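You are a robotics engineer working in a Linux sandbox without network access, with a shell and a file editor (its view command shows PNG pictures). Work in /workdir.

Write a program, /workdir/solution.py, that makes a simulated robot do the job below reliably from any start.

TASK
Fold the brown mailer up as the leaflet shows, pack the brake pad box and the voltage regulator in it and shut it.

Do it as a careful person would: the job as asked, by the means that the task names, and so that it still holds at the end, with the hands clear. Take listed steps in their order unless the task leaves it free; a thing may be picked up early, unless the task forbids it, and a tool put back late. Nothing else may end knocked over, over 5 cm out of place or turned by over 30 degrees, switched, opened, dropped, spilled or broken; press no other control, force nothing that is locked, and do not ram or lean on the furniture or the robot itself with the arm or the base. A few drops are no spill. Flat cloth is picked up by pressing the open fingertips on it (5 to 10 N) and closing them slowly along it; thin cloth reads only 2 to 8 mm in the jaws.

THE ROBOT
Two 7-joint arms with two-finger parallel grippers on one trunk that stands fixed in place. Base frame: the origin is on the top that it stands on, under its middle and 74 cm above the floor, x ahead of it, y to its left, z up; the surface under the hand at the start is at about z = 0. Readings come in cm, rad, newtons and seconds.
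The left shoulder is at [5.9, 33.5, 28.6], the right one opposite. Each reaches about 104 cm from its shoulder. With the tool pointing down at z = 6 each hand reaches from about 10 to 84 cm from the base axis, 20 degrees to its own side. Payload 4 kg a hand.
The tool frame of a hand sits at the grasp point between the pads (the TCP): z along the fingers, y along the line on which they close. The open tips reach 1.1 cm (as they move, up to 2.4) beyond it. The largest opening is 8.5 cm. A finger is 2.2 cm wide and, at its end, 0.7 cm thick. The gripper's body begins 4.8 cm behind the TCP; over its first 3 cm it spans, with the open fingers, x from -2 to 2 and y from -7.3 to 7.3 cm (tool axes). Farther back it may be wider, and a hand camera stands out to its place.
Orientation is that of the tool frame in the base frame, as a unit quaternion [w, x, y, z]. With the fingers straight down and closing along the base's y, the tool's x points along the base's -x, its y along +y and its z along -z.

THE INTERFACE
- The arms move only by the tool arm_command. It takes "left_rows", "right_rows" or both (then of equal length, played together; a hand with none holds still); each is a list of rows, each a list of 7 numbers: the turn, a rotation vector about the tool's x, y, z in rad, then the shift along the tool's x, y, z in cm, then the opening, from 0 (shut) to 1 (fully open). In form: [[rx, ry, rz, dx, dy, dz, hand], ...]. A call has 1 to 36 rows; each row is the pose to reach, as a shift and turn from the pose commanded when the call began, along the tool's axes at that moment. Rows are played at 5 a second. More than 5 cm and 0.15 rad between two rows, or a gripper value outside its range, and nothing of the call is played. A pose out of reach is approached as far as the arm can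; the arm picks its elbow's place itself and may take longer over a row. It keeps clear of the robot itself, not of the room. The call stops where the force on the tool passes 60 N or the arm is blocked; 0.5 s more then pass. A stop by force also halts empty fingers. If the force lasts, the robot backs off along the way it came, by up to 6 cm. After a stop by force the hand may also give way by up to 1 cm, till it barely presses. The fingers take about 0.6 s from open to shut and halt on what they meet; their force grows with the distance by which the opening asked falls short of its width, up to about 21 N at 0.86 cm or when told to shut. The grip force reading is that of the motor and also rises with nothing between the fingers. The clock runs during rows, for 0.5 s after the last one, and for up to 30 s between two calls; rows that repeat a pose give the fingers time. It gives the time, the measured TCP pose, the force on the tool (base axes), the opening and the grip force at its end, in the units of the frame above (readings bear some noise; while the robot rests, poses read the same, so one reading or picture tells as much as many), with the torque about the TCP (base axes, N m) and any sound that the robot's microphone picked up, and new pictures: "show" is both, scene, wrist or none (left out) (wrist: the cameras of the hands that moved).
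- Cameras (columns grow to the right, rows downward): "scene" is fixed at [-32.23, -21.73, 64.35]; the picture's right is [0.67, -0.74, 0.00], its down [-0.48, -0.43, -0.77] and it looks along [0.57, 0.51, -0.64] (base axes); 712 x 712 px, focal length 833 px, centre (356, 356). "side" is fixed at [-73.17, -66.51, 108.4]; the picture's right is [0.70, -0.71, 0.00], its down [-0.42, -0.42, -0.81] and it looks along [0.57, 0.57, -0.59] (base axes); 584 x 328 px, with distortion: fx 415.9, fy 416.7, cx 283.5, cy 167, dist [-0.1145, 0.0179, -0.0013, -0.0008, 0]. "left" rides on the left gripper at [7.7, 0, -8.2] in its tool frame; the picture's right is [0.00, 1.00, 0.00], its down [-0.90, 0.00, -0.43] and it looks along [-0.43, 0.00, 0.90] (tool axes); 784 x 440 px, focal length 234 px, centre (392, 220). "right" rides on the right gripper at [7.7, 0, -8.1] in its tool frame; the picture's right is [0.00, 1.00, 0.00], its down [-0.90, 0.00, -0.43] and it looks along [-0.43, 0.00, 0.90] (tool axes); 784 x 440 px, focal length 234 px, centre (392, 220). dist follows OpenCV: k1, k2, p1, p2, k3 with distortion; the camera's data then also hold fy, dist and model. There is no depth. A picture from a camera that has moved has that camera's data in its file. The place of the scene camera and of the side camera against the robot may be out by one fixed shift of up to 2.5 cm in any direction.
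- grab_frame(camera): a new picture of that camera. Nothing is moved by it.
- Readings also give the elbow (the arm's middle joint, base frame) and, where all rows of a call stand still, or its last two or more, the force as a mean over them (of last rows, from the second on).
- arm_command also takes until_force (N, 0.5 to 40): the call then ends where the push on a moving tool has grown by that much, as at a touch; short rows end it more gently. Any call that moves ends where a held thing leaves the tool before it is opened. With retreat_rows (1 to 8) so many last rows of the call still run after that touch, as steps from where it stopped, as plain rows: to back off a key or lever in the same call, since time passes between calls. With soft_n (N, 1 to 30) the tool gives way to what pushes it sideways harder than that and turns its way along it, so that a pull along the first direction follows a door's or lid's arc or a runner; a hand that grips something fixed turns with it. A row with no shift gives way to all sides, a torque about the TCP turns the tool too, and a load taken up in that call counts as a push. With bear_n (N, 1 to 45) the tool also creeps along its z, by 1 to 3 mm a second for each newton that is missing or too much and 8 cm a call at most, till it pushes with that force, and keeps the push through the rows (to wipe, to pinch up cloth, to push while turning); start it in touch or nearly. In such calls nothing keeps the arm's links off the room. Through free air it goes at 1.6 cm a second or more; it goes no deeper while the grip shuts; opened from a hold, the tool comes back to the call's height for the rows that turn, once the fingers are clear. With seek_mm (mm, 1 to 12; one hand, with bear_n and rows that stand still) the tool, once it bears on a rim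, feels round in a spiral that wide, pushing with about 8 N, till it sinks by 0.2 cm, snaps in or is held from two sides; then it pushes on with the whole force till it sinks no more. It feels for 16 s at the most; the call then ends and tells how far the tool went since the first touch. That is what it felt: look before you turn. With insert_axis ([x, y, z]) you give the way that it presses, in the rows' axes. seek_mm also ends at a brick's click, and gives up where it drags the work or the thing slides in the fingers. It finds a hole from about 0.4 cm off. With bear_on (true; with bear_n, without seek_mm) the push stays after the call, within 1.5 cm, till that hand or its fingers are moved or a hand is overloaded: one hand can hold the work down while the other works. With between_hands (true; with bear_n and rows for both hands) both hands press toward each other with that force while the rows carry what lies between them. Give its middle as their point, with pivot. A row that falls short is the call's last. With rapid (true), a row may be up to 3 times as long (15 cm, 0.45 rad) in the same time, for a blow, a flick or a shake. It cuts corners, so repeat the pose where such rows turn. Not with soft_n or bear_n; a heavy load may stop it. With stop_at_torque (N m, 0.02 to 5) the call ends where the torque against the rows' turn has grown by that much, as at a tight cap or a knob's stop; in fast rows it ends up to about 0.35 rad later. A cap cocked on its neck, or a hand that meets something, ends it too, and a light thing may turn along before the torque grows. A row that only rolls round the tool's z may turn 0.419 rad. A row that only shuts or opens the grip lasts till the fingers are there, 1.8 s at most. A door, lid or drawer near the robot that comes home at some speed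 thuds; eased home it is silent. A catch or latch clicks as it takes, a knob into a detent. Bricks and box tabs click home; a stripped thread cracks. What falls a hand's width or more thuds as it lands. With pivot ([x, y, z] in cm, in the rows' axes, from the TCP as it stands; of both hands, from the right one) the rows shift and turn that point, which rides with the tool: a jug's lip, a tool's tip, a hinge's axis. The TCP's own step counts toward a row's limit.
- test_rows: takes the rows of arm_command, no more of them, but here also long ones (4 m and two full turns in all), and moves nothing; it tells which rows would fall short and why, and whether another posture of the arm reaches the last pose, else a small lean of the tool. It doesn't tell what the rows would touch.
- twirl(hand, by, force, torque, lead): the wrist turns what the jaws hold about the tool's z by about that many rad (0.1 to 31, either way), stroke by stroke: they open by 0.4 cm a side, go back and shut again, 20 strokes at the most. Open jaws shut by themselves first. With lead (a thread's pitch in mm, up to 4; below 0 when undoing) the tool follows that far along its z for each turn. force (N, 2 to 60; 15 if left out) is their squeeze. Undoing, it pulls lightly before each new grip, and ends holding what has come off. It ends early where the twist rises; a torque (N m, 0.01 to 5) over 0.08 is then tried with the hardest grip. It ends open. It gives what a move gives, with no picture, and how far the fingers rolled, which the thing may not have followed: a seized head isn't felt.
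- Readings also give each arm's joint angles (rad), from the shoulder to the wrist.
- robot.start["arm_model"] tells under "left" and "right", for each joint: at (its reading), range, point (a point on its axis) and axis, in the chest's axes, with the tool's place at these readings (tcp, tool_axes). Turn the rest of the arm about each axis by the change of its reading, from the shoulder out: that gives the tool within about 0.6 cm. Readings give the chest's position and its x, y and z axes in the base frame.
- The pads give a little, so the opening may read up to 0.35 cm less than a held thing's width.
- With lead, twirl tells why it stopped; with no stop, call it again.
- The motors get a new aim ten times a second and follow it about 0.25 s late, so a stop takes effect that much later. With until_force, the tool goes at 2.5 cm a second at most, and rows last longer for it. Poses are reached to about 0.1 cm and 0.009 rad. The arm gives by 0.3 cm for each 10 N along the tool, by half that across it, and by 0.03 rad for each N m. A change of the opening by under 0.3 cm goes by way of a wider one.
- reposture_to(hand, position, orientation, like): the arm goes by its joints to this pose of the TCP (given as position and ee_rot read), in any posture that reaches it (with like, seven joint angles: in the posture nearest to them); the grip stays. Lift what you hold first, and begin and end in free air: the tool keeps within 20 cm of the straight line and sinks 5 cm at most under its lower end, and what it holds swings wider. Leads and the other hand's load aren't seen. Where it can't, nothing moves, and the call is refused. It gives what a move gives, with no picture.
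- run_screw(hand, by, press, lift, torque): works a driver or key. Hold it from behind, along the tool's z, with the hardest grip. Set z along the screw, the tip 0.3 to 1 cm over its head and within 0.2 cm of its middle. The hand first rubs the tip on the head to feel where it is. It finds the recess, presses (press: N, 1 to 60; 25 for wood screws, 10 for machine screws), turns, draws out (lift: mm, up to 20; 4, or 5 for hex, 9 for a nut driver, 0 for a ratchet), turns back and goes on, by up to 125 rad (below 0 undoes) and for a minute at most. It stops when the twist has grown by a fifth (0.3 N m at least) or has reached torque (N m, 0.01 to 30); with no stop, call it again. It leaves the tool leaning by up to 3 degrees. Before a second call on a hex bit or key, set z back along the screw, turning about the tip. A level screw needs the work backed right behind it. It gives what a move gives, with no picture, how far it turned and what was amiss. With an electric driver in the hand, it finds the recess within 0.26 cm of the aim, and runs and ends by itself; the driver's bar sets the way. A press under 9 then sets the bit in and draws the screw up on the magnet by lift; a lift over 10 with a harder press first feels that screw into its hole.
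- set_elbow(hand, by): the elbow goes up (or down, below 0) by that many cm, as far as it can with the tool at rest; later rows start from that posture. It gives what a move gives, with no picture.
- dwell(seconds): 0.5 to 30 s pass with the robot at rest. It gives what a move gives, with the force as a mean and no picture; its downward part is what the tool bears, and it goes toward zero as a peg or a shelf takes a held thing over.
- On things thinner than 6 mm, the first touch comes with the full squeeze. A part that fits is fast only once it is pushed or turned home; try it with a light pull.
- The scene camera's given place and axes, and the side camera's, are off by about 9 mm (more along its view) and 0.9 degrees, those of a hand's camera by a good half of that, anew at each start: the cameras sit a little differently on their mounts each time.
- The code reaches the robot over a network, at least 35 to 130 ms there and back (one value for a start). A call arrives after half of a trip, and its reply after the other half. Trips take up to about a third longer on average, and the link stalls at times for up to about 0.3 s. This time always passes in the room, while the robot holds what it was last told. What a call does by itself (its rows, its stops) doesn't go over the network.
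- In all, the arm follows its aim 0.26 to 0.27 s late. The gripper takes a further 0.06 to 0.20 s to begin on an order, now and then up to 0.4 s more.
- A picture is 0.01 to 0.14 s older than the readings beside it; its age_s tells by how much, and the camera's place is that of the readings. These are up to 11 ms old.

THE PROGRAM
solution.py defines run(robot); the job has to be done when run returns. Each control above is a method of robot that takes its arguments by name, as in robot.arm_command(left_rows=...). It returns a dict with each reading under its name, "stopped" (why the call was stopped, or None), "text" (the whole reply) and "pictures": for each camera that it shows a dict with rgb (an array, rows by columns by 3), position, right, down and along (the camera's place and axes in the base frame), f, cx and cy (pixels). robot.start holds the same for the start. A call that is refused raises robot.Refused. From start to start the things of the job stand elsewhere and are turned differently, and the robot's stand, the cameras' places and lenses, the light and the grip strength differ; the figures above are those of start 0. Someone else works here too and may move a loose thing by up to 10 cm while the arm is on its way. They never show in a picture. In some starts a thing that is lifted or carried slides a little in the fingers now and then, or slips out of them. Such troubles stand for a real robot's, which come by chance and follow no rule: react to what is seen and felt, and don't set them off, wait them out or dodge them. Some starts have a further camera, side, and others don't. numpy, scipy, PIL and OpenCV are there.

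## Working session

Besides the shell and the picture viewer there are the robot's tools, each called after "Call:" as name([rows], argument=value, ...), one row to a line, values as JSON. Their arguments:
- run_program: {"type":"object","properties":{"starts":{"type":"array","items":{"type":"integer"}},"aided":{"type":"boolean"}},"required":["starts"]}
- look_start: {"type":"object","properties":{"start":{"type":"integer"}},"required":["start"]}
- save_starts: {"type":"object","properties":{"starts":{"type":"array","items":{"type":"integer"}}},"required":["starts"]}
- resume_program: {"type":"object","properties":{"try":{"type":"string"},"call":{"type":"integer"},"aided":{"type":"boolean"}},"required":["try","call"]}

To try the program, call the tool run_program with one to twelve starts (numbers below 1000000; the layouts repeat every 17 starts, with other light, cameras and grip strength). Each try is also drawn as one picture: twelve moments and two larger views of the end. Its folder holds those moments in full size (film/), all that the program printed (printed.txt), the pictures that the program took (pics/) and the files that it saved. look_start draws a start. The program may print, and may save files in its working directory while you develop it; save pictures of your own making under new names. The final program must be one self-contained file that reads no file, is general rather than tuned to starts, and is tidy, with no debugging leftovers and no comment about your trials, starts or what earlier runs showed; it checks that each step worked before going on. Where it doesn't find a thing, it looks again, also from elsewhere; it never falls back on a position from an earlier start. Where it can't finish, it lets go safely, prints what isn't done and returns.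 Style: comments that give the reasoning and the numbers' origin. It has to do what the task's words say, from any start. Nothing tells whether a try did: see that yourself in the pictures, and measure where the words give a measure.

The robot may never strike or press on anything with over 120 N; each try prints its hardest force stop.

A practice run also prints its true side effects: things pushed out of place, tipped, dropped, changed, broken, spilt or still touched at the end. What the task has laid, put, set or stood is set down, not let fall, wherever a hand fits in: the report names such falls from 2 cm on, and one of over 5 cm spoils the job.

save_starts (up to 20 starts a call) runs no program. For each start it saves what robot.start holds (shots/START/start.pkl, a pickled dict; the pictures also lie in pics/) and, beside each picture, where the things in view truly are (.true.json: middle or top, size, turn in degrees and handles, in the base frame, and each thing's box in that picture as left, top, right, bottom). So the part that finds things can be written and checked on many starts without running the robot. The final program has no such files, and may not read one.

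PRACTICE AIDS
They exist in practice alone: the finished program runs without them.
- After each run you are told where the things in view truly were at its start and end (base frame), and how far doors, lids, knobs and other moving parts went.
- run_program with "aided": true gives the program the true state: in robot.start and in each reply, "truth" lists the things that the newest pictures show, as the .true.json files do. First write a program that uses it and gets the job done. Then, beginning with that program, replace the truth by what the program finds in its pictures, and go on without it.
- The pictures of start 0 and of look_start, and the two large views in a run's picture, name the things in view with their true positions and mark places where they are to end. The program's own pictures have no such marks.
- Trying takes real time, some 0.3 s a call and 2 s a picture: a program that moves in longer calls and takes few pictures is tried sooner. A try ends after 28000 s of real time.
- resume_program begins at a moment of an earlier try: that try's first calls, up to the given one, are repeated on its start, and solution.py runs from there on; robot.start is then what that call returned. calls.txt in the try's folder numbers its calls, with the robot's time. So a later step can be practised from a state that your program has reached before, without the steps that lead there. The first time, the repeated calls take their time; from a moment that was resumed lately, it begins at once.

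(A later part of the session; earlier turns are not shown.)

Call:
run_program(starts=[2,19,53,33,38,42,43,44,45,46,47,48], aided=true)

```text
start 2: the program ran to its end; ended at 706 s after 319 calls; force stops 0; side effects: none; picture: runs/060_start2/film.png
truly, at the start (base frame, cm): brown mailer middle [16.2, 53.8, 0.2], turned -85.0 degrees; brake pad box middle [30.5, 28.6, 0.9], turned 98.0 degrees; brown mailer inside top [16.6, 53.8, 0.3], turned -85.0 degrees; voltage regulator middle [29.0, 73.3, 0.9], turned 155.0 degrees; blue plug middle [23.2, 4.9, 0.7], turned -90.0 degrees; blue plug middle [23.2, 10.1, 0.7], turned -90.0 degrees; wiring chart middle [42.4, -22.0, 13.3], turned -90.0 degrees; red plug middle [23.2, 13.4, 0.7], turned -90.0 degrees; brown mailer left inner wall middle [14.6, 72.6, 0.2], turned to -0.0 degrees (shut 90.0, open 0.0); brown mailer left wall top middle [14.9, 69.2, 0.2], turned to -0.0 degrees (shut 90.0, open 0.0); red plug middle [23.2, 18.6, 0.7], turned -90.0 degrees; brown mailer left front ear middle [7.2, 63.8, 0.2], turned to -0.0 degrees (shut 90.0, open 0.0); brown mailer left outer wall middle [15.2, 65.7, 0.2], turned to -0.0 degrees (shut 90.0, open 0.0); blue lead middle [11.5, 7.5, 0.3]; brown mailer left back ear middle [23.4, 65.2, 0.2], turned to 0.0 degrees (shut 90.0, open 0.0); red lead middle [11.4, 16.0, 0.3]
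truly, at the end (base frame, cm): brown mailer middle [34.3, 34.6, 0.2], turned -100.0 degrees; brake pad box middle [32.2, 3.6, 0.9], turned 180.0 degrees; brown mailer inside top [34.7, 34.5, 0.3], turned -100.0 degrees; voltage regulator middle [39.0, 71.1, 0.9], turned 155.0 degrees; brown mailer right lid wing middle [41.3, 23.2, 10.7], turned to -1.0 degrees (shut 90.0, open 0.0); brown mailer tuck flap middle [46.3, 32.5, 17.7], turned to 4.5 degrees (shut 90.0, open 0.0); brown mailer left lid wing middle [44.7, 42.9, 10.7], turned to 0.3 degrees (shut 90.0, open 0.0); blue plug middle [23.2, 4.9, 0.7], turned -90.0 degrees; blue plug middle [23.2, 10.1, 0.7], turned -90.0 degrees; brown mailer right inner wall middle [31.1, 16.0, 0.2], turned to -0.0 degrees (shut 90.0, open 0.0); red plug middle [23.2, 13.4, 0.7], turned -90.0 degrees; brown mailer right back ear middle [38.8, 23.0, 2.9], turned to -17.9 degrees (shut 90.0, open 0.0); brown mailer right wall top middle [31.6, 19.4, 0.2], turned to 0.3 degrees (shut 90.0, open 0.0); brown mailer left inner wall middle [37.6, 53.2, 0.2], turned to 0.0 degrees (shut 90.0, open 0.0); red plug middle [23.2, 18.1, 0.7], turned -92.0 degrees; brown mailer lid middle [43.0, 33.1, 10.8], turned to -15.1 degrees (shut 90.0, open 0.0)
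truly, parts that move: brown mailer left inner wall turns from 90 (shut) to 0 (open) degrees: -0 at the start, -0 to -0 on the way, 0 at the end; brown mailer left wall top turns from 90 (shut) to 0 (open) degrees: -0 at the start, -0 to 0.6 on the way, 0.6 at the end; brown mailer left front ear turns from 90 (shut) to 0 (open) degrees: -0 at the start, -77.6 to 0.2 on the way, -39.1 at the end; brown mailer left outer wall turns from 90 (shut) to 0 (open) degrees: -0 at the start, -0 to 0.2 on the way, -0 at the end; brown mailer left back ear turns from 90 (shut) to 0 (open) degrees: 0 at the start, -45.2 to 0.1 on the way, -19.5 at the end; brown mailer right lid wing turns from 90 (shut) to 0 (open) degrees: 0 at the start, -1.2 to 0.2 on the way, -1 at the end; brown mailer lid turns from 90 (shut) to 0 (open) degrees: -0 at the start, -40.2 to 11.8 on the way, -15.1 at the end; brown mailer right back ear turns from 90 (shut) to 0 (open) degrees: 0 at the start, -45.2 to 0.2 on the way, -17.9 at the end
Trying to set the brake pad box aside: the right arm does not reach its pose
Trying to fold up the front wall: the right arm does not reach its pose
Trying to fold in the right front ear: the right arm does not reach its pose
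Trying to fold in the right front ear: the right arm does not reach its pose
Trying to fold in the right front ear: the right arm does not reach its pose
Not done: fold in the right front ear; fold in the right back ear; fold in the left front ear; fold in the left back ear; roll over the left side wall; roll over the right side wall; pack the brake pad box; pack the voltage regulator; shut the lid

start 19: the program ran to its end; ended at 1593 s after 690 calls; force stops 1, the hardest at 62 N; side effects: none; picture: runs/060_start19/film.png
truly, at the start (base frame, cm): brown mailer middle [16.2, 53.8, 0.2], turned -85.0 degrees; brake pad box middle [30.5, 28.6, 0.9], turned 98.0 degrees; brown mailer inside top [16.6, 53.8, 0.3], turned -85.0 degrees; voltage regulator middle [29.0, 73.3, 0.9], turned 155.0 degrees; blue plug middle [23.2, 4.9, 0.7], turned -90.0 degrees; blue plug middle [23.2, 10.1, 0.7], turned -90.0 degrees; red plug middle [23.2, 13.4, 0.7], turned -90.0 degrees; wiring chart middle [42.4, -22.0, 13.3], turned -90.0 degrees; red plug middle [23.2, 18.6, 0.7], turned -90.0 degrees; brown mailer left inner wall middle [14.6, 72.6, 0.2], turned to -0.0 degrees (shut 90.0, open 0.0); brown mailer left wall top middle [14.9, 69.2, 0.2], turned to -0.0 degrees (shut 90.0, open 0.0); brown mailer left front ear middle [7.2, 63.8, 0.2], turned to -0.0 degrees (shut 90.0, open 0.0); brown mailer left outer wall middle [15.2, 65.7, 0.2], turned to -0.0 degrees (shut 90.0, open 0.0); blue lead middle [11.5, 7.5, 0.3]; brown mailer left back ear middle [23.4, 65.2, 0.2], turned to 0.0 degrees (shut 90.0, open 0.0); red lead middle [11.4, 16.0, 0.3]
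truly, at the end (base frame, cm): brown mailer middle [33.7, 31.7, 0.2], turned -102.0 degrees; brake pad box middle [30.4, 5.6, 0.9], turned 20.0 degrees; brown mailer inside top [34.1, 31.7, 0.3], turned -102.0 degrees; voltage regulator middle [39.3, 71.3, 0.9], turned 155.0 degrees; brown mailer right lid wing middle [39.3, 20.3, 11.0], turned to -1.3 degrees (shut 90.0, open 0.0); brown mailer tuck flap middle [44.1, 29.5, 18.3], turned to 3.3 degrees (shut 90.0, open 0.0); brown mailer lid middle [41.3, 30.1, 11.0], turned to -16.3 degrees (shut 90.0, open 0.0); brown mailer right inner wall middle [29.8, 13.3, 0.2], turned to -0.1 degrees (shut 90.0, open 0.0); brown mailer right back ear middle [35.2, 23.2, 3.4], turned to 100.9 degrees (shut 90.0, open 0.0); blue plug middle [23.2, 10.1, 0.7], turned -90.0 degrees; blue plug middle [23.2, 4.9, 0.7], turned -90.0 degrees; brown mailer right wall top middle [30.5, 16.6, 0.2], turned to 0.1 degrees (shut 90.0, open 0.0); red plug middle [23.2, 13.4, 0.7], turned -90.0 degrees; brown mailer right front ear middle [29.2, 24.5, 3.2], turned to 101.1 degrees (shut 90.0, open 0.0); red plug middle [22.9, 16.5, 0.7], turned -105.0 degrees; brown mailer right outer wall middle [31.2, 20.0, 0.2], turned to 0.0 degrees (shut 90.0, open 0.0)
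truly, parts that move: brown mailer left inner wall turns from 90 (shut) to 0 (open) degrees: -0 at the start, -0 to 110.3 on the way, 87.7 at the end; brown mailer left wall top turns from 90 (shut) to 0 (open) degrees: -0 at the start, -0 to 94.8 on the way, 91.7 at the end; brown mailer left front ear turns from 90 (shut) to 0 (open) degrees: -0 at the start, -130.9 to 0.2 on the way, -77 at the end; brown mailer left outer wall turns from 90 (shut) to 0 (open) degrees: -0 at the start, -0 to 91.8 on the way, 89.5 at the end; brown mailer left back ear turns from 90 (shut) to 0 (open) degrees: 0 at the start, -41.9 to 172 on the way, 89.4 at the end; brown mailer right lid wing turns from 90 (shut) to 0 (open) degrees: 0 at the start, -1.5 to 0.2 on the way, -1.3 at the end; brown mailer lid turns from 90 (shut) to 0 (open) degrees: -0 at the start, -37.7 to 9.1 on the way, -16.3 at the end; brown mailer right back ear turns from 90 (shut) to 0 (open) degrees: 0 at the start, -41.9 to 172 on the way, 100.9 at the end
Trying to fold up the front wall: the right arm does not reach its pose
Trying to fold in the right front ear: stopped in row 20 (right hand): the force on the tool passed its limit at 62 N (the readings are from after the stop); the commanded pose is now the measured one
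Trying to roll over the left side wall: the left side wall's tab did not click home
Trying to roll over the right side wall: the edge of the right outer wall slips off the finger
Trying to roll over the right side wall: the edge of the right outer wall slips off the finger
Trying to roll over the right side wall: the edge of the right outer wall slips off the finger
Not done: roll over the right side wall; pack the brake pad box; pack the voltage regulator; shut the lid

start 53: the program ran to its end; ended at 704 s after 309 calls; force stops 1, the hardest at 65 N; side effects: none; picture: runs/060_start53/film.png
truly, at the start (base frame, cm): brown mailer middle [16.2, 53.8, 0.2], turned -85.0 degrees; brake pad box middle [30.5, 28.6, 0.9], turned 98.0 degrees; brown mailer inside top [16.6, 53.8, 0.3], turned -85.0 degrees; voltage regulator middle [29.0, 73.3, 0.9], turned 155.0 degrees; brown mailer left inner wall middle [14.6, 72.6, 0.2], turned to -0.0 degrees (shut 90.0, open 0.0); brown mailer left wall top middle [14.9, 69.2, 0.2], turned to -0.0 degrees (shut 90.0, open 0.0); brown mailer left front ear middle [7.2, 63.8, 0.2], turned to -0.0 degrees (shut 90.0, open 0.0); brown mailer left outer wall middle [15.2, 65.7, 0.2], turned to -0.0 degrees (shut 90.0, open 0.0); wiring chart middle [42.4, -22.0, 13.3], turned -90.0 degrees; brown mailer left back ear middle [23.4, 65.2, 0.2], turned to 0.0 degrees (shut 90.0, open 0.0); blue plug middle [23.2, 4.9, 0.7], turned -90.0 degrees; blue plug middle [23.2, 10.1, 0.7], turned -90.0 degrees; red plug middle [23.2, 13.4, 0.7], turned -90.0 degrees; brown mailer front wall middle [8.0, 53.1, 0.2], turned to 0.0 degrees (shut 90.0, open 0.0); red plug middle [23.2, 18.6, 0.7], turned -90.0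 degrees; brown mailer left lid wing middle [31.7, 65.1, 0.2], turned to 0.0 degrees (shut 90.0, open 0.0)
truly, at the end (base frame, cm): brown mailer middle [33.4, 32.6, 0.2], turned -100.0 degrees; brake pad box middle [31.9, 4.6, 0.9], turned -175.0 degrees; brown mailer inside top [33.8, 32.6, 0.3], turned -100.0 degrees; voltage regulator middle [39.1, 71.1, 0.9], turned 155.0 degrees; brown mailer right lid wing middle [40.3, 21.3, 10.7], turned to -0.0 degrees (shut 90.0, open 0.0); brown mailer tuck flap middle [45.3, 30.6, 17.7], turned to 4.6 degrees (shut 90.0, open 0.0); brown mailer right back ear middle [37.9, 21.0, 3.0], turned to -18.0 degrees (shut 90.0, open 0.0); brown mailer right inner wall middle [30.1, 14.0, 0.2], turned to -0.0 degrees (shut 90.0, open 0.0); brown mailer lid middle [42.0, 31.1, 10.8], turned to -15.8 degrees (shut 90.0, open 0.0); blue plug middle [23.2, 10.1, 0.7], turned -90.0 degrees; blue plug middle [23.2, 4.9, 0.7], turned -90.0 degrees; brown mailer right wall top middle [30.7, 17.4, 0.2], turned to 0.4 degrees (shut 90.0, open 0.0); red plug middle [23.2, 13.4, 0.7], turned -90.0 degrees; brown mailer right front ear middle [25.3, 23.3, 3.1], turned to -24.6 degrees (shut 90.0, open 0.0); brown mailer right outer wall middle [31.3, 20.8, 0.2], turned to 0.1 degrees (shut 90.0, open 0.0); brown mailer left lid wing middle [43.7, 41.0, 10.7], turned to 0.3 degrees (shut 90.0, open 0.0)
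truly, parts that move: brown mailer left inner wall turns from 90 (shut) to 0 (open) degrees: -0 at the start, -0 to -0 on the way, -0 at the end; brown mailer left wall top turns from 90 (shut) to 0 (open) degrees: -0 at the start, -0 to 0.5 on the way, 0.5 at the end; brown mailer left front ear turns from 90 (shut) to 0 (open) degrees: -0 at the start, -76.8 to 0.1 on the way, -38.7 at the end; brown mailer left outer wall turns from 90 (shut) to 0 (open) degrees: -0 at the start, -0 to 0.1 on the way, -0 at the end; brown mailer left back ear turns from 90 (shut) to 0 (open) degrees: 0 at the start, -48.2 to 0.1 on the way, -24.2 at the end; brown mailer front wall turns from 90 (shut) to 0 (open) degrees: 0 at the start, 0 to 160.9 on the way, 85.2 at the end; brown mailer left lid wing turns from 90 (shut) to 0 (open) degrees: 0 at the start, 0 to 0.3 on the way, 0.3 at the end; brown mailer right lid wing turns from 90 (shut) to 0 (open) degrees: 0 at the start, 0 to 0.2 on the way, -0 at the end
Trying to fold up the front wall: the right arm does not reach its pose
Trying to fold in the right front ear: stopped in row 20 (right hand): the force on the tool passed its limit at 65 N (the readings are from after the stop); the commanded pose is now the measured one
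Trying to fold in the right front ear: the right arm does not reach its pose
Trying to fold in the right front ear: the right arm does not reach its pose
Not done: fold in the right front ear; fold in the right back ear; fold in the left front ear; fold in the left back ear; roll over the left side wall; roll over the right side wall; pack the brake pad box; pack the voltage regulator; shut the lid

start 33: the program ran to its end; ended at 1209 s after 426 calls; force stops 0; side effects: none; picture: runs/060_start33/film.png
truly, at the start (base frame, cm): brown mailer middle [8.2, 15.8, 0.2], turned -76.0 degrees; brake pad box middle [27.3, -1.5, 0.9], turned 12.0 degrees; brown mailer inside top [8.6, 15.9, 0.3], turned -76.0 degrees; voltage regulator middle [22.3, 37.2, 0.9], turned -36.0 degrees; mailer leaflet middle [48.5, 21.8, 13.3], turned -87.0 degrees; brown mailer right lid wing middle [26.6, 10.1, 0.2], turned to 0.0 degrees (shut 90.0, open 0.0); red plug middle [23.2, -11.4, 0.7], turned -90.0 degrees; brown mailer right back ear middle [18.7, 7.4, 0.2], turned to 0.0 degrees (shut 90.0, open 0.0); brown mailer tuck flap middle [31.7, 21.7, 0.2], turned to -0.0 degrees (shut 90.0, open 0.0); brown mailer lid middle [24.1, 19.8, 0.2], turned to -0.0 degrees (shut 90.0, open 0.0); red plug middle [23.2, -16.6, 0.7], turned -90.0 degrees; brown mailer right inner wall middle [12.8, -2.5, 0.2], turned to -0.0 degrees (shut 90.0, open 0.0); brown mailer right wall top middle [12.0, 0.8, 0.2], turned to -0.0 degrees (shut 90.0, open 0.0); blue plug middle [23.2, -19.9, 0.7], turned -90.0 degrees; brown mailer back wall middle [16.3, 17.8, 0.2], turned to -0.0 degrees (shut 90.0, open 0.0); brown mailer right outer wall middle [11.1, 4.2, 0.2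], turned to -0.0 degrees (shut 90.0, open 0.0)
truly, at the end (base frame, cm): brown mailer middle [24.5, 19.1, 0.2], turned -89.0 degrees; brake pad box middle [24.9, 22.6, 1.2], turned 2.0 degrees; brown mailer inside top [24.9, 19.1, 0.3], turned -89.0 degrees; voltage regulator middle [25.6, 15.6, 1.2], turned 0.0 degrees; red plug middle [23.2, -11.4, 0.7], turned -90.0 degrees; red plug middle [23.2, -16.6, 0.7], turned -90.0 degrees; brown mailer left wall top middle [24.4, 27.6, 6.4], turned to 94.3 degrees (shut 90.0, open 0.0); brown mailer right wall top middle [24.5, 10.6, 6.4], turned to 93.6 degrees (shut 90.0, open 0.0); blue plug middle [23.2, -19.9, 0.7], turned -90.0 degrees; brown mailer left back ear middle [27.2, 27.6, 3.1], turned to 89.5 degrees (shut 90.0, open 0.0); brown mailer right back ear middle [27.4, 10.6, 3.1], turned to 89.5 degrees (shut 90.0, open 0.0); brown mailer left outer wall middle [24.4, 27.9, 3.3], turned to 89.6 degrees (shut 90.0, open 0.0); blue plug middle [23.2, -25.1, 0.7], turned -90.0 degrees; brown mailer right outer wall middle [24.5, 10.2, 3.3], turned to 89.6 degrees (shut 90.0, open 0.0); brown mailer left lid wing middle [24.5, 26.4, 3.9], turned to 99.0 degrees (shut 90.0, open 0.0); brown mailer left inner wall middle [24.4, 27.2, 3.3], turned to 85.0 degrees (shut 90.0, open 0.0)
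truly, parts that move: brown mailer right lid wing turns from 90 (shut) to 0 (open) degrees: 0 at the start, 0 to 172 on the way, 94.8 at the end; brown mailer right back ear turns from 90 (shut) to 0 (open) degrees: 0 at the start, -66 to 172 on the way, 89.5 at the end; brown mailer tuck flap turns from 90 (shut) to 0 (open) degrees: -0 at the start, -28.3 to 108 on the way, 88 at the end; brown mailer lid turns from 90 (shut) to 0 (open) degrees: -0 at the start, -47.9 to 91.5 on the way, 91.4 at the end; brown mailer right inner wall turns from 90 (shut) to 0 (open) degrees: -0 at the start, -0 to 103.1 on the way, 85.8 at the end; brown mailer right wall top turns from 90 (shut) to 0 (open) degrees: -0 at the start, -0 to 94.8 on the way, 93.6 at the end; brown mailer back wall turns from 90 (shut) to 0 (open) degrees: -0 at the start, -0.1 to 160.5 on the way, 91.2 at the end; brown mailer right outer wall turns from 90 (shut) to 0 (open) degrees: -0 at the start, -0 to 90.7 on the way, 89.6 at the end
The mailer is folded, packed and shut.

start 38: the program ran to its end; ended at 1179 s after 440 calls; force stops 0; side effects: none; picture: runs/060_start38/film.png
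truly, at the start (base frame, cm): brown mailer middle [9.7, 16.7, 0.2], turned -92.0 degrees; brake pad box middle [33.2, -3.6, 0.9], turned -15.0 degrees; brown mailer inside top [10.1, 16.7, 0.3], turned -92.0 degrees; voltage regulator middle [19.3, 44.9, 0.9], turned 132.0 degrees; mailer leaflet middle [51.4, 15.0, 13.3], turned -85.0 degrees; brown mailer tuck flap middle [33.9, 16.0, 0.2], turned to -0.0 degrees (shut 90.0, open 0.0); brown mailer right lid wing middle [25.8, 6.2, 0.2], turned to 0.0 degrees (shut 90.0, open 0.0); brown mailer lid middle [26.1, 16.2, 0.2], turned to -0.0 degrees (shut 90.0, open 0.0); red plug middle [23.2, -6.4, 0.7], turned -90.0 degrees; brown mailer left lid wing middle [26.4, 26.2, 0.2], turned to 0.0 degrees (shut 90.0, open 0.0); brown mailer right back ear middle [17.5, 5.7, 0.2], turned to 0.0 degrees (shut 90.0, open 0.0); red plug middle [23.2, -11.6, 0.7], turned -90.0 degrees; brown mailer back wall middle [18.0, 16.4, 0.2], turned to -0.0 degrees (shut 90.0, open 0.0); blue plug middle [23.2, -14.9, 0.7], turned -90.0 degrees; brown mailer left back ear middle [18.2, 27.2, 0.2], turned to 0.0 degrees (shut 90.0, open 0.0); brown mailer right outer wall middle [9.3, 4.7, 0.2], turned to -0.0 degrees (shut 90.0, open 0.0)
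truly, at the end (base frame, cm): brown mailer middle [24.5, 19.3, 0.2], turned -89.0 degrees; brake pad box middle [25.0, 22.8, 1.2], turned 1.0 degrees; brown mailer inside top [24.9, 19.3, 0.3], turned -89.0 degrees; red plug middle [23.2, -11.6, 0.7], turned -90.0 degrees; red plug middle [23.2, -6.4, 0.7], turned -90.0 degrees; blue plug middle [23.2, -14.9, 0.7], turned -90.0 degrees; brown mailer left wall top middle [24.4, 27.8, 6.4], turned to 94.1 degrees (shut 90.0, open 0.0); brown mailer right wall top middle [24.6, 10.8, 6.4], turned to 93.4 degrees (shut 90.0, open 0.0); blue plug middle [23.2, -20.1, 0.7], turned -90.0 degrees; brown mailer left back ear middle [27.2, 27.8, 3.1], turned to 89.5 degrees (shut 90.0, open 0.0); brown mailer right back ear middle [27.4, 10.8, 3.1], turned to 89.5 degrees (shut 90.0, open 0.0); brown mailer left outer wall middle [24.4, 28.1, 3.3], turned to 89.6 degrees (shut 90.0, open 0.0); brown mailer right outer wall middle [24.6, 10.4, 3.3], turned to 89.6 degrees (shut 90.0, open 0.0); brown mailer left lid wing middle [24.6, 26.8, 3.9], turned to 94.2 degrees (shut 90.0, open 0.0); brown mailer right lid wing middle [24.7, 11.8, 3.9], turned to 95.1 degrees (shut 90.0, open 0.0); brown mailer left inner wall middle [24.4, 27.4, 3.3], turned to 85.3 degrees (shut 90.0, open 0.0)
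truly, parts that move: brown mailer tuck flap turns from 90 (shut) to 0 (open) degrees: -0 at the start, -29.4 to 108.2 on the way, 88 at the end; brown mailer right lid wing turns from 90 (shut) to 0 (open) degrees: 0 at the start, 0 to 172 on the way, 95.1 at the end; brown mailer lid turns from 90 (shut) to 0 (open) degrees: -0 at the start, -47.4 to 91.5 on the way, 91.4 at the end; brown mailer left lid wing turns from 90 (shut) to 0 (open) degrees: 0 at the start, 0 to 172 on the way, 94.2 at the end; brown mailer right back ear turns from 90 (shut) to 0 (open) degrees: 0 at the start, -66.3 to 172 on the way, 89.5 at the end; brown mailer back wall turns from 90 (shut) to 0 (open) degrees: -0 at the start, -0.1 to 160.5 on the way, 91.2 at the end; brown mailer left back ear turns from 90 (shut) to 0 (open) degrees: 0 at the start, -66.3 to 172 on the way, 89.5 at the end; brown mailer right outer wall turns from 90 (shut) to 0 (open) degrees: -0 at the start, -0 to 90.7 on the way, 89.6 at the end
The mailer is folded, packed and shut.

start 42: the program ran to its end; ended at 1273 s after 477 calls; force stops 0; side effects: none; picture: runs/060_start42/film.png
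truly, at the start (base frame, cm): brown mailer middle [9.8, 16.9, 0.2], turned -64.0 degrees; brake pad box middle [31.9, -1.0, 0.9], turned 85.0 degrees; brown mailer inside top [10.1, 17.1, 0.3], turned -64.0 degrees; voltage regulator middle [30.6, 38.1, 0.9], turned -52.0 degrees; mailer leaflet middle [51.5, 20.9, 13.3], turned -81.0 degrees; brown mailer right lid wing middle [28.9, 15.2, 0.2], turned to 0.0 degrees (shut 90.0, open 0.0); brown mailer right back ear middle [21.8, 10.9, 0.2], turned to 0.0 degrees (shut 90.0, open 0.0); brown mailer right inner wall middle [18.1, 0.0, 0.2], turned to -0.0 degrees (shut 90.0, open 0.0); red plug middle [23.2, -11.4, 0.7], turned -90.0 degrees; brown mailer right wall top middle [16.6, 3.0, 0.2], turned to -0.0 degrees (shut 90.0, open 0.0); brown mailer right outer wall middle [15.1, 6.2, 0.2], turned to -0.0 degrees (shut 90.0, open 0.0); brown mailer tuck flap middle [31.5, 27.7, 0.2], turned to -0.0 degrees (shut 90.0, open 0.0); brown mailer lid middle [24.5, 24.2, 0.2], turned to -0.0 degrees (shut 90.0, open 0.0); red plug middle [23.2, -16.6, 0.7], turned -90.0 degrees; brown mailer back wall middle [17.2, 20.6, 0.2], turned to -0.0 degrees (shut 90.0, open 0.0); brown mailer left lid wing middle [20.0, 33.2, 0.2], turned to 0.0 degrees (shut 90.0, open 0.0)
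truly, at the end (base frame, cm): brown mailer middle [25.0, 19.7, 0.2], turned -87.0 degrees; brake pad box middle [25.2, 23.4, 1.2], turned -176.0 degrees; brown mailer inside top [25.4, 19.7, 0.3], turned -87.0 degrees; voltage regulator middle [26.3, 16.4, 1.2], turned 3.0 degrees; red plug middle [23.2, -11.4, 0.7], turned -90.0 degrees; red plug middle [23.2, -16.6, 0.7], turned -90.0 degrees; brown mailer left wall top middle [24.6, 28.2, 6.4], turned to 93.3 degrees (shut 90.0, open 0.0); brown mailer right wall top middle [25.5, 11.2, 6.4], turned to 91.9 degrees (shut 90.0, open 0.0); blue plug middle [23.2, -19.9, 0.7], turned -90.0 degrees; brown mailer left back ear middle [27.4, 28.4, 3.1], turned to 89.5 degrees (shut 90.0, open 0.0); brown mailer left outer wall middle [24.6, 28.6, 3.3], turned to 89.6 degrees (shut 90.0, open 0.0); blue plug middle [23.2, -25.1, 0.7], turned -90.0 degrees; brown mailer left lid wing middle [24.8, 27.0, 4.0], turned to 101.0 degrees (shut 90.0, open 0.0); brown mailer right back ear middle [28.3, 11.4, 3.1], turned to 89.5 degrees (shut 90.0, open 0.0); brown mailer left inner wall middle [24.6, 27.8, 3.3], turned to 86.0 degrees (shut 90.0, open 0.0); brown mailer right outer wall middle [25.5, 10.9, 3.3], turned to 89.6 degrees (shut 90.0, open 0.0)
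truly, parts that move: brown mailer right lid wing turns from 90 (shut) to 0 (open) degrees: 0 at the start, -0.3 to 172 on the way, 101.5 at the end; brown mailer right back ear turns from 90 (shut) to 0 (open) degrees: 0 at the start, -68.6 to 172 on the way, 89.5 at the end; brown mailer right inner wall turns from 90 (shut) to 0 (open) degrees: -0 at the start, -0 to 109.7 on the way, 87.4 at the end; brown mailer right wall top turns from 90 (shut) to 0 (open) degrees: -0 at the start, -0 to 92.3 on the way, 91.9 at the end; brown mailer right outer wall turns from 90 (shut) to 0 (open) degrees: -0 at the start, -0 to 90.7 on the way, 89.6 at the end; brown mailer tuck flap turns from 90 (shut) to 0 (open) degrees: -0 at the start, -28.4 to 109.1 on the way, 88 at the end; brown mailer lid turns from 90 (shut) to 0 (open) degrees: -0 at the start, -50 to 91.5 on the way, 91.4 at the end; brown mailer back wall turns from 90 (shut) to 0 (open) degrees: -0 at the start, -0.1 to 160.9 on the way, 91.2 at the end
Trying to pack the brake pad box: stopped in row 7 (right hand): the held thing left the tool; the commanded pose is now the measured one
The mailer is folded, packed and shut.

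start 43: the program ran to its end; ended at 1185 s after 446 calls; force stops 0; side effects: none; picture: runs/060_start43/film.png
truly, at the start (base frame, cm): brown mailer middle [12.9, 14.8, 0.2], turned -90.0 degrees; brake pad box middle [31.0, -4.5, 0.9], turned -25.0 degrees; brown mailer inside top [13.3, 14.8, 0.3], turned -90.0 degrees; voltage regulator middle [25.4, 40.0, 0.9], turned -47.0 degrees; mailer leaflet middle [50.4, 16.1, 13.3], turned -87.0 degrees; brown mailer right lid wing middle [29.3, 4.7, 0.2], turned to 0.0 degrees (shut 90.0, open 0.0); brown mailer tuck flap middle [37.1, 14.7, 0.2], turned to -0.0 degrees (shut 90.0, open 0.0); brown mailer lid middle [29.4, 14.7, 0.2], turned to -0.0 degrees (shut 90.0, open 0.0); brown mailer right back ear middle [21.1, 4.0, 0.2], turned to 0.0 degrees (shut 90.0, open 0.0); red plug middle [23.2, -11.4, 0.7], turned -90.0 degrees; brown mailer back wall middle [21.3, 14.8, 0.2], turned to -0.0 degrees (shut 90.0, open 0.0); red plug middle [23.2, -16.6, 0.7], turned -90.0 degrees; brown mailer right outer wall middle [12.9, 2.8, 0.2], turned to -0.0 degrees (shut 90.0, open 0.0); brown mailer right wall top middle [12.9, -0.7, 0.2], turned to -0.0 degrees (shut 90.0, open 0.0); brown mailer left lid wing middle [29.4, 24.7, 0.2], turned to 0.0 degrees (shut 90.0, open 0.0); blue plug middle [23.2, -19.9, 0.7], turned -90.0 degrees
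truly, at the end (base frame, cm): brown mailer middle [24.2, 19.2, 0.2], turned -90.0 degrees; brake pad box middle [24.3, 23.0, 1.2], turned 2.0 degrees; brown mailer inside top [24.6, 19.2, 0.3], turned -90.0 degrees; voltage regulator middle [25.6, 15.8, 1.2], turned 1.0 degrees; red plug middle [23.2, -11.4, 0.7], turned -90.0 degrees; red plug middle [23.2, -16.6, 0.7], turned -90.0 degrees; brown mailer right wall top middle [24.3, 10.7, 6.4], turned to 93.0 degrees (shut 90.0, open 0.0); blue plug middle [23.2, -19.9, 0.7], turned -90.0 degrees; brown mailer left wall top middle [24.2, 27.7, 6.4], turned to 94.1 degrees (shut 90.0, open 0.0); brown mailer right back ear middle [27.1, 10.7, 3.1], turned to 89.5 degrees (shut 90.0, open 0.0); blue plug middle [23.2, -25.1, 0.7], turned -90.0 degrees; brown mailer right outer wall middle [24.3, 10.4, 3.3], turned to 89.6 degrees (shut 90.0, open 0.0); brown mailer left back ear middle [27.0, 27.7, 3.1], turned to 89.5 degrees (shut 90.0, open 0.0); brown mailer right lid wing middle [24.4, 11.7, 3.9], turned to 94.7 degrees (shut 90.0, open 0.0); brown mailer right inner wall middle [24.3, 11.1, 3.4], turned to 86.3 degrees (shut 90.0, open 0.0); brown mailer left outer wall middle [24.2, 28.1, 3.3], turned to 89.6 degrees (shut 90.0, open 0.0)
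truly, parts that move: brown mailer right lid wing turns from 90 (shut) to 0 (open) degrees: 0 at the start, -0.4 to 172 on the way, 94.7 at the end; brown mailer tuck flap turns from 90 (shut) to 0 (open) degrees: -0 at the start, -29.2 to 110.4 on the way, 88 at the end; brown mailer lid turns from 90 (shut) to 0 (open) degrees: -0 at the start, -49.2 to 91.5 on the way, 91.4 at the end; brown mailer right back ear turns from 90 (shut) to 0 (open) degrees: 0 at the start, -66.3 to 172 on the way, 89.5 at the end; brown mailer back wall turns from 90 (shut) to 0 (open) degrees: -0 at the start, -0.1 to 160.6 on the way, 91.2 at the end; brown mailer right outer wall turns from 90 (shut) to 0 (open) degrees: -0 at the start, -0 to 90.7 on the way, 89.6 at the end; brown mailer right wall top turns from 90 (shut) to 0 (open) degrees: -0 at the start, -0 to 94.2 on the way, 93 at the end; brown mailer left lid wing turns from 90 (shut) to 0 (open) degrees: 0 at the start, 0 to 172 on the way, 93.6 at the end
The mailer is folded, packed and shut.

start 44: the program ran to its end; ended at 1243 s after 462 calls; force stops 0; side effects: none; picture: runs/060_start44/film.png
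truly, at the start (base frame, cm): brown mailer middle [11.7, 16.3, 0.2], turned -73.0 degrees; brake pad box middle [29.8, -2.8, 0.9], turned 85.0 degrees; brown mailer inside top [12.1, 16.4, 0.3], turned -73.0 degrees; voltage regulator middle [25.0, 42.4, 0.9], turned 49.0 degrees; mailer leaflet middle [49.5, 18.0, 13.3], turned -82.0 degrees; brown mailer right lid wing middle [30.4, 11.6, 0.2], turned to 0.0 degrees (shut 90.0, open 0.0); brown mailer right back ear middle [22.7, 8.5, 0.2], turned to 0.0 degrees (shut 90.0, open 0.0); brown mailer tuck flap middle [34.9, 23.5, 0.2], turned to -0.0 degrees (shut 90.0, open 0.0); brown mailer lid middle [27.4, 21.2, 0.2], turned to -0.0 degrees (shut 90.0, open 0.0); brown mailer back wall middle [19.7, 18.8, 0.2], turned to -0.0 degrees (shut 90.0, open 0.0); brown mailer right wall top middle [16.3, 1.5, 0.2], turned to -0.0 degrees (shut 90.0, open 0.0); brown mailer right inner wall middle [17.3, -1.7, 0.2], turned to -0.0 degrees (shut 90.0, open 0.0); brown mailer right outer wall middle [15.3, 4.9, 0.2], turned to -0.0 degrees (shut 90.0, open 0.0); red plug middle [23.2, -11.4, 0.7], turned -90.0 degrees; red plug middle [23.2, -16.6, 0.7], turned -90.0 degrees; brown mailer left lid wing middle [24.5, 30.7, 0.2], turned to 0.0 degrees (shut 90.0, open 0.0)
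truly, at the end (base frame, cm): brown mailer middle [24.8, 19.5, 0.2], turned -90.0 degrees; brake pad box middle [24.9, 23.0, 1.2], turned -179.0 degrees; voltage regulator middle [26.1, 16.0, 1.2], turned 0.0 degrees; red plug middle [23.2, -11.4, 0.7], turned -90.0 degrees; red plug middle [23.2, -16.6, 0.7], turned -90.0 degrees; brown mailer left wall top middle [24.8, 28.0, 6.4], turned to 93.6 degrees (shut 90.0, open 0.0); brown mailer right wall top middle [24.8, 11.0, 6.4], turned to 93.2 degrees (shut 90.0, open 0.0); blue plug middle [23.2, -19.9, 0.7], turned -90.0 degrees; brown mailer left back ear middle [27.6, 28.0, 3.1], turned to 89.5 degrees (shut 90.0, open 0.0); brown mailer left outer wall middle [24.7, 28.3, 3.3], turned to 89.6 degrees (shut 90.0, open 0.0); blue plug middle [23.2, -25.1, 0.7], turned -90.0 degrees; brown mailer left lid wing middle [24.9, 27.1, 3.9], turned to 93.2 degrees (shut 90.0, open 0.0); brown mailer right outer wall middle [24.8, 10.6, 3.3], turned to 89.6 degrees (shut 90.0, open 0.0); brown mailer left inner wall middle [24.8, 27.6, 3.3], turned to 85.7 degrees (shut 90.0, open 0.0); brown mailer right inner wall middle [24.8, 11.3, 3.4], turned to 86.2 degrees (shut 90.0, open 0.0); brown mailer right lid wing middle [24.9, 12.2, 4.0], turned to 101.2 degrees (shut 90.0, open 0.0)
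truly, parts that move: brown mailer right lid wing turns from 90 (shut) to 0 (open) degrees: 0 at the start, -0.2 to 172 on the way, 101.2 at the end; brown mailer right back ear turns from 90 (shut) to 0 (open) degrees: 0 at the start, -65.8 to 172 on the way, 89.5 at the end; brown mailer tuck flap turns from 90 (shut) to 0 (open) degrees: -0 at the start, -29 to 108.1 on the way, 88 at the end; brown mailer lid turns from 90 (shut) to 0 (open) degrees: -0 at the start, -47.9 to 91.5 on the way, 91.4 at the end; brown mailer back wall turns from 90 (shut) to 0 (open) degrees: -0 at the start, -0.1 to 160.5 on the way, 91.2 at the end; brown mailer right wall top turns from 90 (shut) to 0 (open) degrees: -0 at the start, -0 to 94.2 on the way, 93.2 at the end; brown mailer right inner wall turns from 90 (shut) to 0 (open) degrees: -0 at the start, -0 to 108.8 on the way, 86.2 at the end; brown mailer right outer wall turns from 90 (shut) to 0 (open) degrees: -0 at the start, -0 to 90.7 on the way, 89.6 at the end
The mailer is folded, packed and shut.

start 45: the program ran to its end; ended at 1327 s after 506 calls; force stops 0; side effects: none; picture: runs/060_start45/film.png
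truly, at the start (base frame, cm): brown mailer middle [14.3, 16.2, 0.2], turned -65.0 degrees; brake pad box middle [34.1, -12.3, 0.9], turned 97.0 degrees; brown mailer inside top [14.7, 16.4, 0.3], turned -65.0 degrees; voltage regulator middle [26.4, 38.2, 0.9], turned 170.0 degrees; mailer leaflet middle [51.4, 20.3, 13.3], turned -84.0 degrees; brown mailer right lid wing middle [33.4, 14.0, 0.2], turned to 0.0 degrees (shut 90.0, open 0.0); brown mailer right back ear middle [26.2, 9.9, 0.2], turned to 0.0 degrees (shut 90.0, open 0.0); brown mailer right inner wall middle [22.2, -0.9, 0.2], turned to -0.0 degrees (shut 90.0, open 0.0); brown mailer right wall top middle [20.8, 2.1, 0.2], turned to -0.0 degrees (shut 90.0, open 0.0); brown mailer right outer wall middle [19.3, 5.3, 0.2], turned to -0.0 degrees (shut 90.0, open 0.0); brown mailer lid middle [29.3, 23.1, 0.2], turned to -0.0 degrees (shut 90.0, open 0.0); brown mailer tuck flap middle [36.3, 26.3, 0.2], turned to -0.0 degrees (shut 90.0, open 0.0); brown mailer back wall middle [21.9, 19.7, 0.2], turned to -0.0 degrees (shut 90.0, open 0.0); red plug middle [23.2, -11.4, 0.7], turned -90.0 degrees; brown mailer right front ear middle [11.4, 3.0, 0.2], turned to -0.0 degrees (shut 90.0, open 0.0); red plug middle [23.2, -16.6, 0.7], turned -90.0 degrees
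truly, at the end (base frame, cm): brown mailer middle [24.0, 19.1, 0.2], turned -90.0 degrees; brake pad box middle [24.5, 22.6, 1.2], turned -180.0 degrees; voltage regulator middle [24.5, 15.7, 1.2], turned 179.0 degrees; red plug middle [23.2, -11.4, 0.7], turned -90.0 degrees; red plug middle [23.2, -16.6, 0.7], turned -90.0 degrees; brown mailer right wall top middle [24.0, 10.6, 6.4], turned to 93.5 degrees (shut 90.0, open 0.0); brown mailer left wall top middle [24.0, 27.6, 6.4], turned to 94.2 degrees (shut 90.0, open 0.0); blue plug middle [23.2, -19.9, 0.7], turned -90.0 degrees; brown mailer left back ear middle [26.8, 27.6, 3.1], turned to 89.5 degrees (shut 90.0, open 0.0); brown mailer right outer wall middle [24.0, 10.2, 3.3], turned to 89.6 degrees (shut 90.0, open 0.0); blue plug middle [23.2, -25.1, 0.7], turned -90.0 degrees; brown mailer left outer wall middle [24.0, 27.9, 3.3], turned to 89.6 degrees (shut 90.0, open 0.0); brown mailer right lid wing middle [24.1, 11.6, 3.9], turned to 95.0 degrees (shut 90.0, open 0.0); brown mailer right inner wall middle [24.0, 11.0, 3.3], turned to 85.8 degrees (shut 90.0, open 0.0); brown mailer left lid wing middle [24.1, 26.3, 4.0], turned to 101.3 degrees (shut 90.0, open 0.0); brown mailer left inner wall middle [24.0, 27.2, 3.3], turned to 85.2 degrees (shut 90.0, open 0.0)
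truly, parts that move: brown mailer right lid wing turns from 90 (shut) to 0 (open) degrees: 0 at the start, -0.1 to 172 on the way, 95 at the end; brown mailer right back ear turns from 90 (shut) to 0 (open) degrees: 0 at the start, -58.4 to 172 on the way, 89.4 at the end; brown mailer right inner wall turns from 90 (shut) to 0 (open) degrees: -0 at the start, -0 to 109.5 on the way, 85.8 at the end; brown mailer right wall top turns from 90 (shut) to 0 (open) degrees: -0 at the start, -0 to 95.9 on the way, 93.5 at the end; brown mailer right outer wall turns from 90 (shut) to 0 (open) degrees: -0 at the start, -0 to 90.7 on the way, 89.6 at the end; brown mailer lid turns from 90 (shut) to 0 (open) degrees: -0 at the start, -44.5 to 91.5 on the way, 91.4 at the end; brown mailer tuck flap turns from 90 (shut) to 0 (open) degrees: -0 at the start, -29.1 to 112 on the way, 88.1 at the end; brown mailer back wall turns from 90 (shut) to 0 (open) degrees: -0 at the start, -0.1 to 158.1 on the way, 91.2 at the end
Trying to pack the brake pad box: stopped in row 10 (right hand): the held thing left the tool; the commanded pose is now the measured one
Trying to pack the brake pad box: stopped in row 10 (right hand): the held thing left the tool; the commanded pose is now the measured one
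The mailer is folded, packed and shut.

start 46: the program ran to its end; ended at 1204 s after 442 calls; force stops 0; side effects: none; picture: runs/060_start46/film.png
truly, at the start (base frame, cm): brown mailer middle [11.5, 16.7, 0.2], turned -113.0 degrees; brake pad box middle [28.8, -4.2, 0.9], turned 29.0 degrees; brown mailer inside top [11.9, 16.5, 0.3], turned -113.0 degrees; voltage regulator middle [33.8, 36.3, 0.9], turned 81.0 degrees; mailer leaflet middle [49.6, 12.8, 13.3], turned -86.0 degrees; brown mailer tuck flap middle [33.9, 7.3, 0.2], turned to -0.0 degrees (shut 90.0, open 0.0); brown mailer right lid wing middle [22.8, 1.1, 0.2], turned to 0.0 degrees (shut 90.0, open 0.0); brown mailer lid middle [26.7, 10.3, 0.2], turned to -0.0 degrees (shut 90.0, open 0.0); red plug middle [23.2, -11.4, 0.7], turned -90.0 degrees; brown mailer left lid wing middle [30.6, 19.5, 0.2], turned to 0.0 degrees (shut 90.0, open 0.0); red plug middle [23.2, -16.6, 0.7], turned -90.0 degrees; brown mailer back wall middle [19.2, 13.4, 0.2], turned to -0.0 degrees (shut 90.0, open 0.0); brown mailer right back ear middle [14.9, 3.6, 0.2], turned to 0.0 degrees (shut 90.0, open 0.0); blue plug middle [23.2, -19.9, 0.7], turned -90.0 degrees; brown mailer left back ear middle [23.2, 23.4, 0.2], turned to 0.0 degrees (shut 90.0, open 0.0); blue plug middle [23.2, -25.1, 0.7], turned -90.0 degrees
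truly, at the end (base frame, cm): brown mailer middle [24.6, 19.0, 0.2], turned -90.0 degrees; brake pad box middle [25.0, 22.7, 1.2], turned 0.0 degrees; brown mailer inside top [25.0, 19.0, 0.3], turned -90.0 degrees; voltage regulator middle [24.7, 15.8, 1.2], turned 180.0 degrees; red plug middle [23.2, -11.4, 0.7], turned -90.0 degrees; red plug middle [23.2, -16.6, 0.7], turned -90.0 degrees; brown mailer right wall top middle [24.6, 10.5, 6.4], turned to 92.4 degrees (shut 90.0, open 0.0); brown mailer left wall top middle [24.6, 27.5, 6.4], turned to 92.7 degrees (shut 90.0, open 0.0); blue plug middle [23.2, -19.9, 0.7], turned -90.0 degrees; brown mailer right back ear middle [27.4, 10.5, 3.1], turned to 89.5 degrees (shut 90.0, open 0.0); brown mailer left back ear middle [27.4, 27.5, 3.1], turned to 89.5 degrees (shut 90.0, open 0.0); brown mailer right outer wall middle [24.6, 10.1, 3.3], turned to 89.6 degrees (shut 90.0, open 0.0); blue plug middle [23.2, -25.1, 0.7], turned -90.0 degrees; brown mailer left outer wall middle [24.6, 27.9, 3.3], turned to 89.6 degrees (shut 90.0, open 0.0); brown mailer right inner wall middle [24.6, 10.9, 3.4], turned to 86.9 degrees (shut 90.0, open 0.0); brown mailer right lid wing middle [24.8, 11.8, 4.0], turned to 101.4 degrees (shut 90.0, open 0.0)
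truly, parts that move: brown mailer tuck flap turns from 90 (shut) to 0 (open) degrees: -0 at the start, -28.9 to 108.8 on the way, 88 at the end; brown mailer right lid wing turns from 90 (shut) to 0 (open) degrees: 0 at the start, 0 to 172 on the way, 101.4 at the end; brown mailer lid turns from 90 (shut) to 0 (open) degrees: -0 at the start, -48.3 to 91.5 on the way, 91.4 at the end; brown mailer left lid wing turns from 90 (shut) to 0 (open) degrees: 0 at the start, -0.5 to 172 on the way, 101 at the end; brown mailer back wall turns from 90 (shut) to 0 (open) degrees: -0 at the start, -0.1 to 161.4 on the way, 91.2 at the end; brown mailer right back ear turns from 90 (shut) to 0 (open) degrees: 0 at the start, -69.5 to 172 on the way, 89.5 at the end; brown mailer left back ear turns from 90 (shut) to 0 (open) degrees: 0 at the start, -69.5 to 172 on the way, 89.5 at the end; brown mailer left inner wall turns from 90 (shut) to 0 (open) degrees: -0 at the start, -0 to 108.6 on the way, 86.6 at the end
The mailer is folded, packed and shut.

start 47: the program ran to its end; ended at 1168 s after 435 calls; force stops 0; side effects: none; picture: runs/060_start47/film.png
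truly, at the start (base frame, cm): brown mailer middle [8.6, 17.5, 0.2], turned -80.0 degrees; brake pad box middle [34.3, -3.4, 0.9], turned -90.0 degrees; brown mailer inside top [9.0, 17.6, 0.3], turned -80.0 degrees; voltage regulator middle [26.8, 35.6, 0.9], turned -18.0 degrees; mailer leaflet middle [52.9, 17.0, 13.3], turned -95.0 degrees; brown mailer right lid wing middle [26.5, 10.5, 0.2], turned to 0.0 degrees (shut 90.0, open 0.0); red plug middle [23.2, -11.4, 0.7], turned -90.0 degrees; brown mailer right back ear middle [18.5, 8.3, 0.2], turned to 0.0 degrees (shut 90.0, open 0.0); brown mailer tuck flap middle [32.5, 21.7, 0.2], turned to -0.0 degrees (shut 90.0, open 0.0); red plug middle [23.2, -16.6, 0.7], turned -90.0 degrees; brown mailer lid middle [24.8, 20.4, 0.2], turned to -0.0 degrees (shut 90.0, open 0.0); blue plug middle [23.2, -19.9, 0.7], turned -90.0 degrees; brown mailer right inner wall middle [11.9, -1.1, 0.2], turned to -0.0 degrees (shut 90.0, open 0.0); brown mailer right wall top middle [11.3, 2.3, 0.2], turned to -0.0 degrees (shut 90.0, open 0.0); brown mailer right outer wall middle [10.7, 5.7, 0.2], turned to -0.0 degrees (shut 90.0, open 0.0); brown mailer back wall middle [16.8, 19.0, 0.2], turned to -0.0 degrees (shut 90.0, open 0.0)
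truly, at the end (base frame, cm): brown mailer middle [24.7, 19.1, 0.2], turned -90.0 degrees; brake pad box middle [24.9, 22.6, 1.2], turned 1.0 degrees; brown mailer inside top [25.1, 19.1, 0.3], turned -90.0 degrees; voltage regulator middle [25.8, 15.7, 1.2], turned 0.0 degrees; red plug middle [23.2, -11.4, 0.7], turned -90.0 degrees; red plug middle [23.2, -16.6, 0.7], turned -90.0 degrees; brown mailer right wall top middle [24.7, 10.6, 6.4], turned to 93.4 degrees (shut 90.0, open 0.0); brown mailer left wall top middle [24.6, 27.6, 6.4], turned to 93.7 degrees (shut 90.0, open 0.0); blue plug middle [23.2, -19.9, 0.7], turned -90.0 degrees; brown mailer right back ear middle [27.6, 10.6, 3.1], turned to 89.5 degrees (shut 90.0, open 0.0); brown mailer right outer wall middle [24.7, 10.3, 3.3], turned to 89.6 degrees (shut 90.0, open 0.0); brown mailer left outer wall middle [24.6, 28.0, 3.3], turned to 89.6 degrees (shut 90.0, open 0.0); blue plug middle [23.2, -25.1, 0.7], turned -90.0 degrees; brown mailer right inner wall middle [24.7, 11.0, 3.3], turned to 85.9 degrees (shut 90.0, open 0.0); brown mailer right lid wing middle [24.9, 11.9, 4.0], turned to 101.1 degrees (shut 90.0, open 0.0); brown mailer left inner wall middle [24.6, 27.3, 3.3], turned to 85.7 degrees (shut 90.0, open 0.0)
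truly, parts that move: brown mailer right lid wing turns from 90 (shut) to 0 (open) degrees: 0 at the start, -0.1 to 172 on the way, 101.1 at the end; brown mailer right back ear turns from 90 (shut) to 0 (open) degrees: 0 at the start, -64.3 to 172 on the way, 89.5 at the end; brown mailer tuck flap turns from 90 (shut) to 0 (open) degrees: -0 at the start, -29 to 108.3 on the way, 88 at the end; brown mailer lid turns from 90 (shut) to 0 (open) degrees: -0 at the start, -47.5 to 91.5 on the way, 91.4 at the end; brown mailer right inner wall turns from 90 (shut) to 0 (open) degrees: -0 at the start, -0 to 108.6 on the way, 85.9 at the end; brown mailer right wall top turns from 90 (shut) to 0 (open) degrees: -0 at the start, -0 to 95.9 on the way, 93.4 at the end; brown mailer right outer wall turns from 90 (shut) to 0 (open) degrees: -0 at the start, -0 to 90.7 on the way, 89.6 at the end; brown mailer back wall turns from 90 (shut) to 0 (open) degrees: -0 at the start, -0.1 to 160 on the way, 91.2 at the end
The mailer is folded, packed and shut.

start 48: the program ran to its end; ended at 1210 s after 437 calls; force stops 0; side effects: none; picture: runs/060_start48/film.png
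truly, at the start (base frame, cm): brown mailer middle [5.5, 15.7, 0.2], turned -98.0 degrees; brake pad box middle [30.2, 0.1, 0.9], turned 14.0 degrees; brown mailer inside top [5.9, 15.6, 0.3], turned -98.0 degrees; voltage regulator middle [20.7, 41.3, 0.9], turned 147.0 degrees; mailer leaflet middle [49.8, 18.6, 13.3], turned -86.0 degrees; brown mailer tuck flap middle [29.5, 12.4, 0.2], turned to -0.0 degrees (shut 90.0, open 0.0); brown mailer right lid wing middle [20.4, 3.5, 0.2], turned to 0.0 degrees (shut 90.0, open 0.0); brown mailer lid middle [21.8, 13.4, 0.2], turned to -0.0 degrees (shut 90.0, open 0.0); red plug middle [23.2, -11.4, 0.7], turned -90.0 degrees; red plug middle [23.2, -16.6, 0.7], turned -90.0 degrees; brown mailer left lid wing middle [23.1, 23.3, 0.2], turned to 0.0 degrees (shut 90.0, open 0.0); brown mailer right back ear middle [12.1, 3.9, 0.2], turned to 0.0 degrees (shut 90.0, open 0.0); blue plug middle [23.2, -19.9, 0.7], turned -90.0 degrees; brown mailer back wall middle [13.7, 14.5, 0.2], turned to -0.0 degrees (shut 90.0, open 0.0)
truly, at the end (base frame, cm): brown mailer middle [24.5, 18.9, 0.2], turned -89.0 degrees; brake pad box middle [24.8, 22.3, 1.2], turned 2.0 degrees; brown mailer inside top [24.9, 18.9, 0.3], turned -89.0 degrees; voltage regulator middle [24.5, 15.5, 1.2], turned -179.0 degrees; red plug middle [23.2, -11.4, 0.7], turned -90.0 degrees; red plug middle [23.2, -16.6, 0.7], turned -90.0 degrees; brown mailer right wall top middle [24.6, 10.4, 6.4], turned to 93.5 degrees (shut 90.0, open 0.0); brown mailer left wall top middle [24.4, 27.5, 6.4], turned to 93.4 degrees (shut 90.0, open 0.0); blue plug middle [23.2, -19.9, 0.7], turned -90.0 degrees; brown mailer right back ear middle [27.4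, 10.5, 3.1], turned to 89.5 degrees (shut 90.0, open 0.0); brown mailer right outer wall middle [24.6, 10.1, 3.3], turned to 89.6 degrees (shut 90.0, open 0.0); brown mailer left back ear middle [27.2, 27.5, 3.1], turned to 89.5 degrees (shut 90.0, open 0.0); blue plug middle [23.2, -25.1, 0.7], turned -90.0 degrees; brown mailer right lid wing middle [24.7, 11.4, 3.9], turned to 94.2 degrees (shut 90.0, open 0.0); brown mailer left outer wall middle [24.4, 27.8, 3.3], turned to 89.6 degrees (shut 90.0, open 0.0); brown mailer right inner wall middle [24.6, 10.8, 3.3], turned to 85.8 degrees (shut 90.0, open 0.0)
truly, parts that move: brown mailer tuck flap turns from 90 (shut) to 0 (open) degrees: -0 at the start, -28.6 to 111 on the way, 88 at the end; brown mailer right lid wing turns from 90 (shut) to 0 (open) degrees: 0 at the start, 0 to 172 on the way, 94.2 at the end; brown mailer lid turns from 90 (shut) to 0 (open) degrees: -0 at the start, -49.5 to 91.5 on the way, 91.4 at the end; brown mailer left lid wing turns from 90 (shut) to 0 (open) degrees: 0 at the start, 0 to 172 on the way, 101.3 at the end; brown mailer right back ear turns from 90 (shut) to 0 (open) degrees: 0 at the start, -67.7 to 172 on the way, 89.5 at the end; brown mailer back wall turns from 90 (shut) to 0 (open) degrees: -0 at the start, -0.1 to 160.8 on the way, 91.2 at the end; brown mailer left inner wall turns from 90 (shut) to 0 (open) degrees: -0 at the start, -0 to 110.1 on the way, 86 at the end; brown mailer left back ear turns from 90 (shut) to 0 (open) degrees: 0 at the start, -67.7 to 172 on the way, 89.5 at the end
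The mailer is folded, packed and shut.
```

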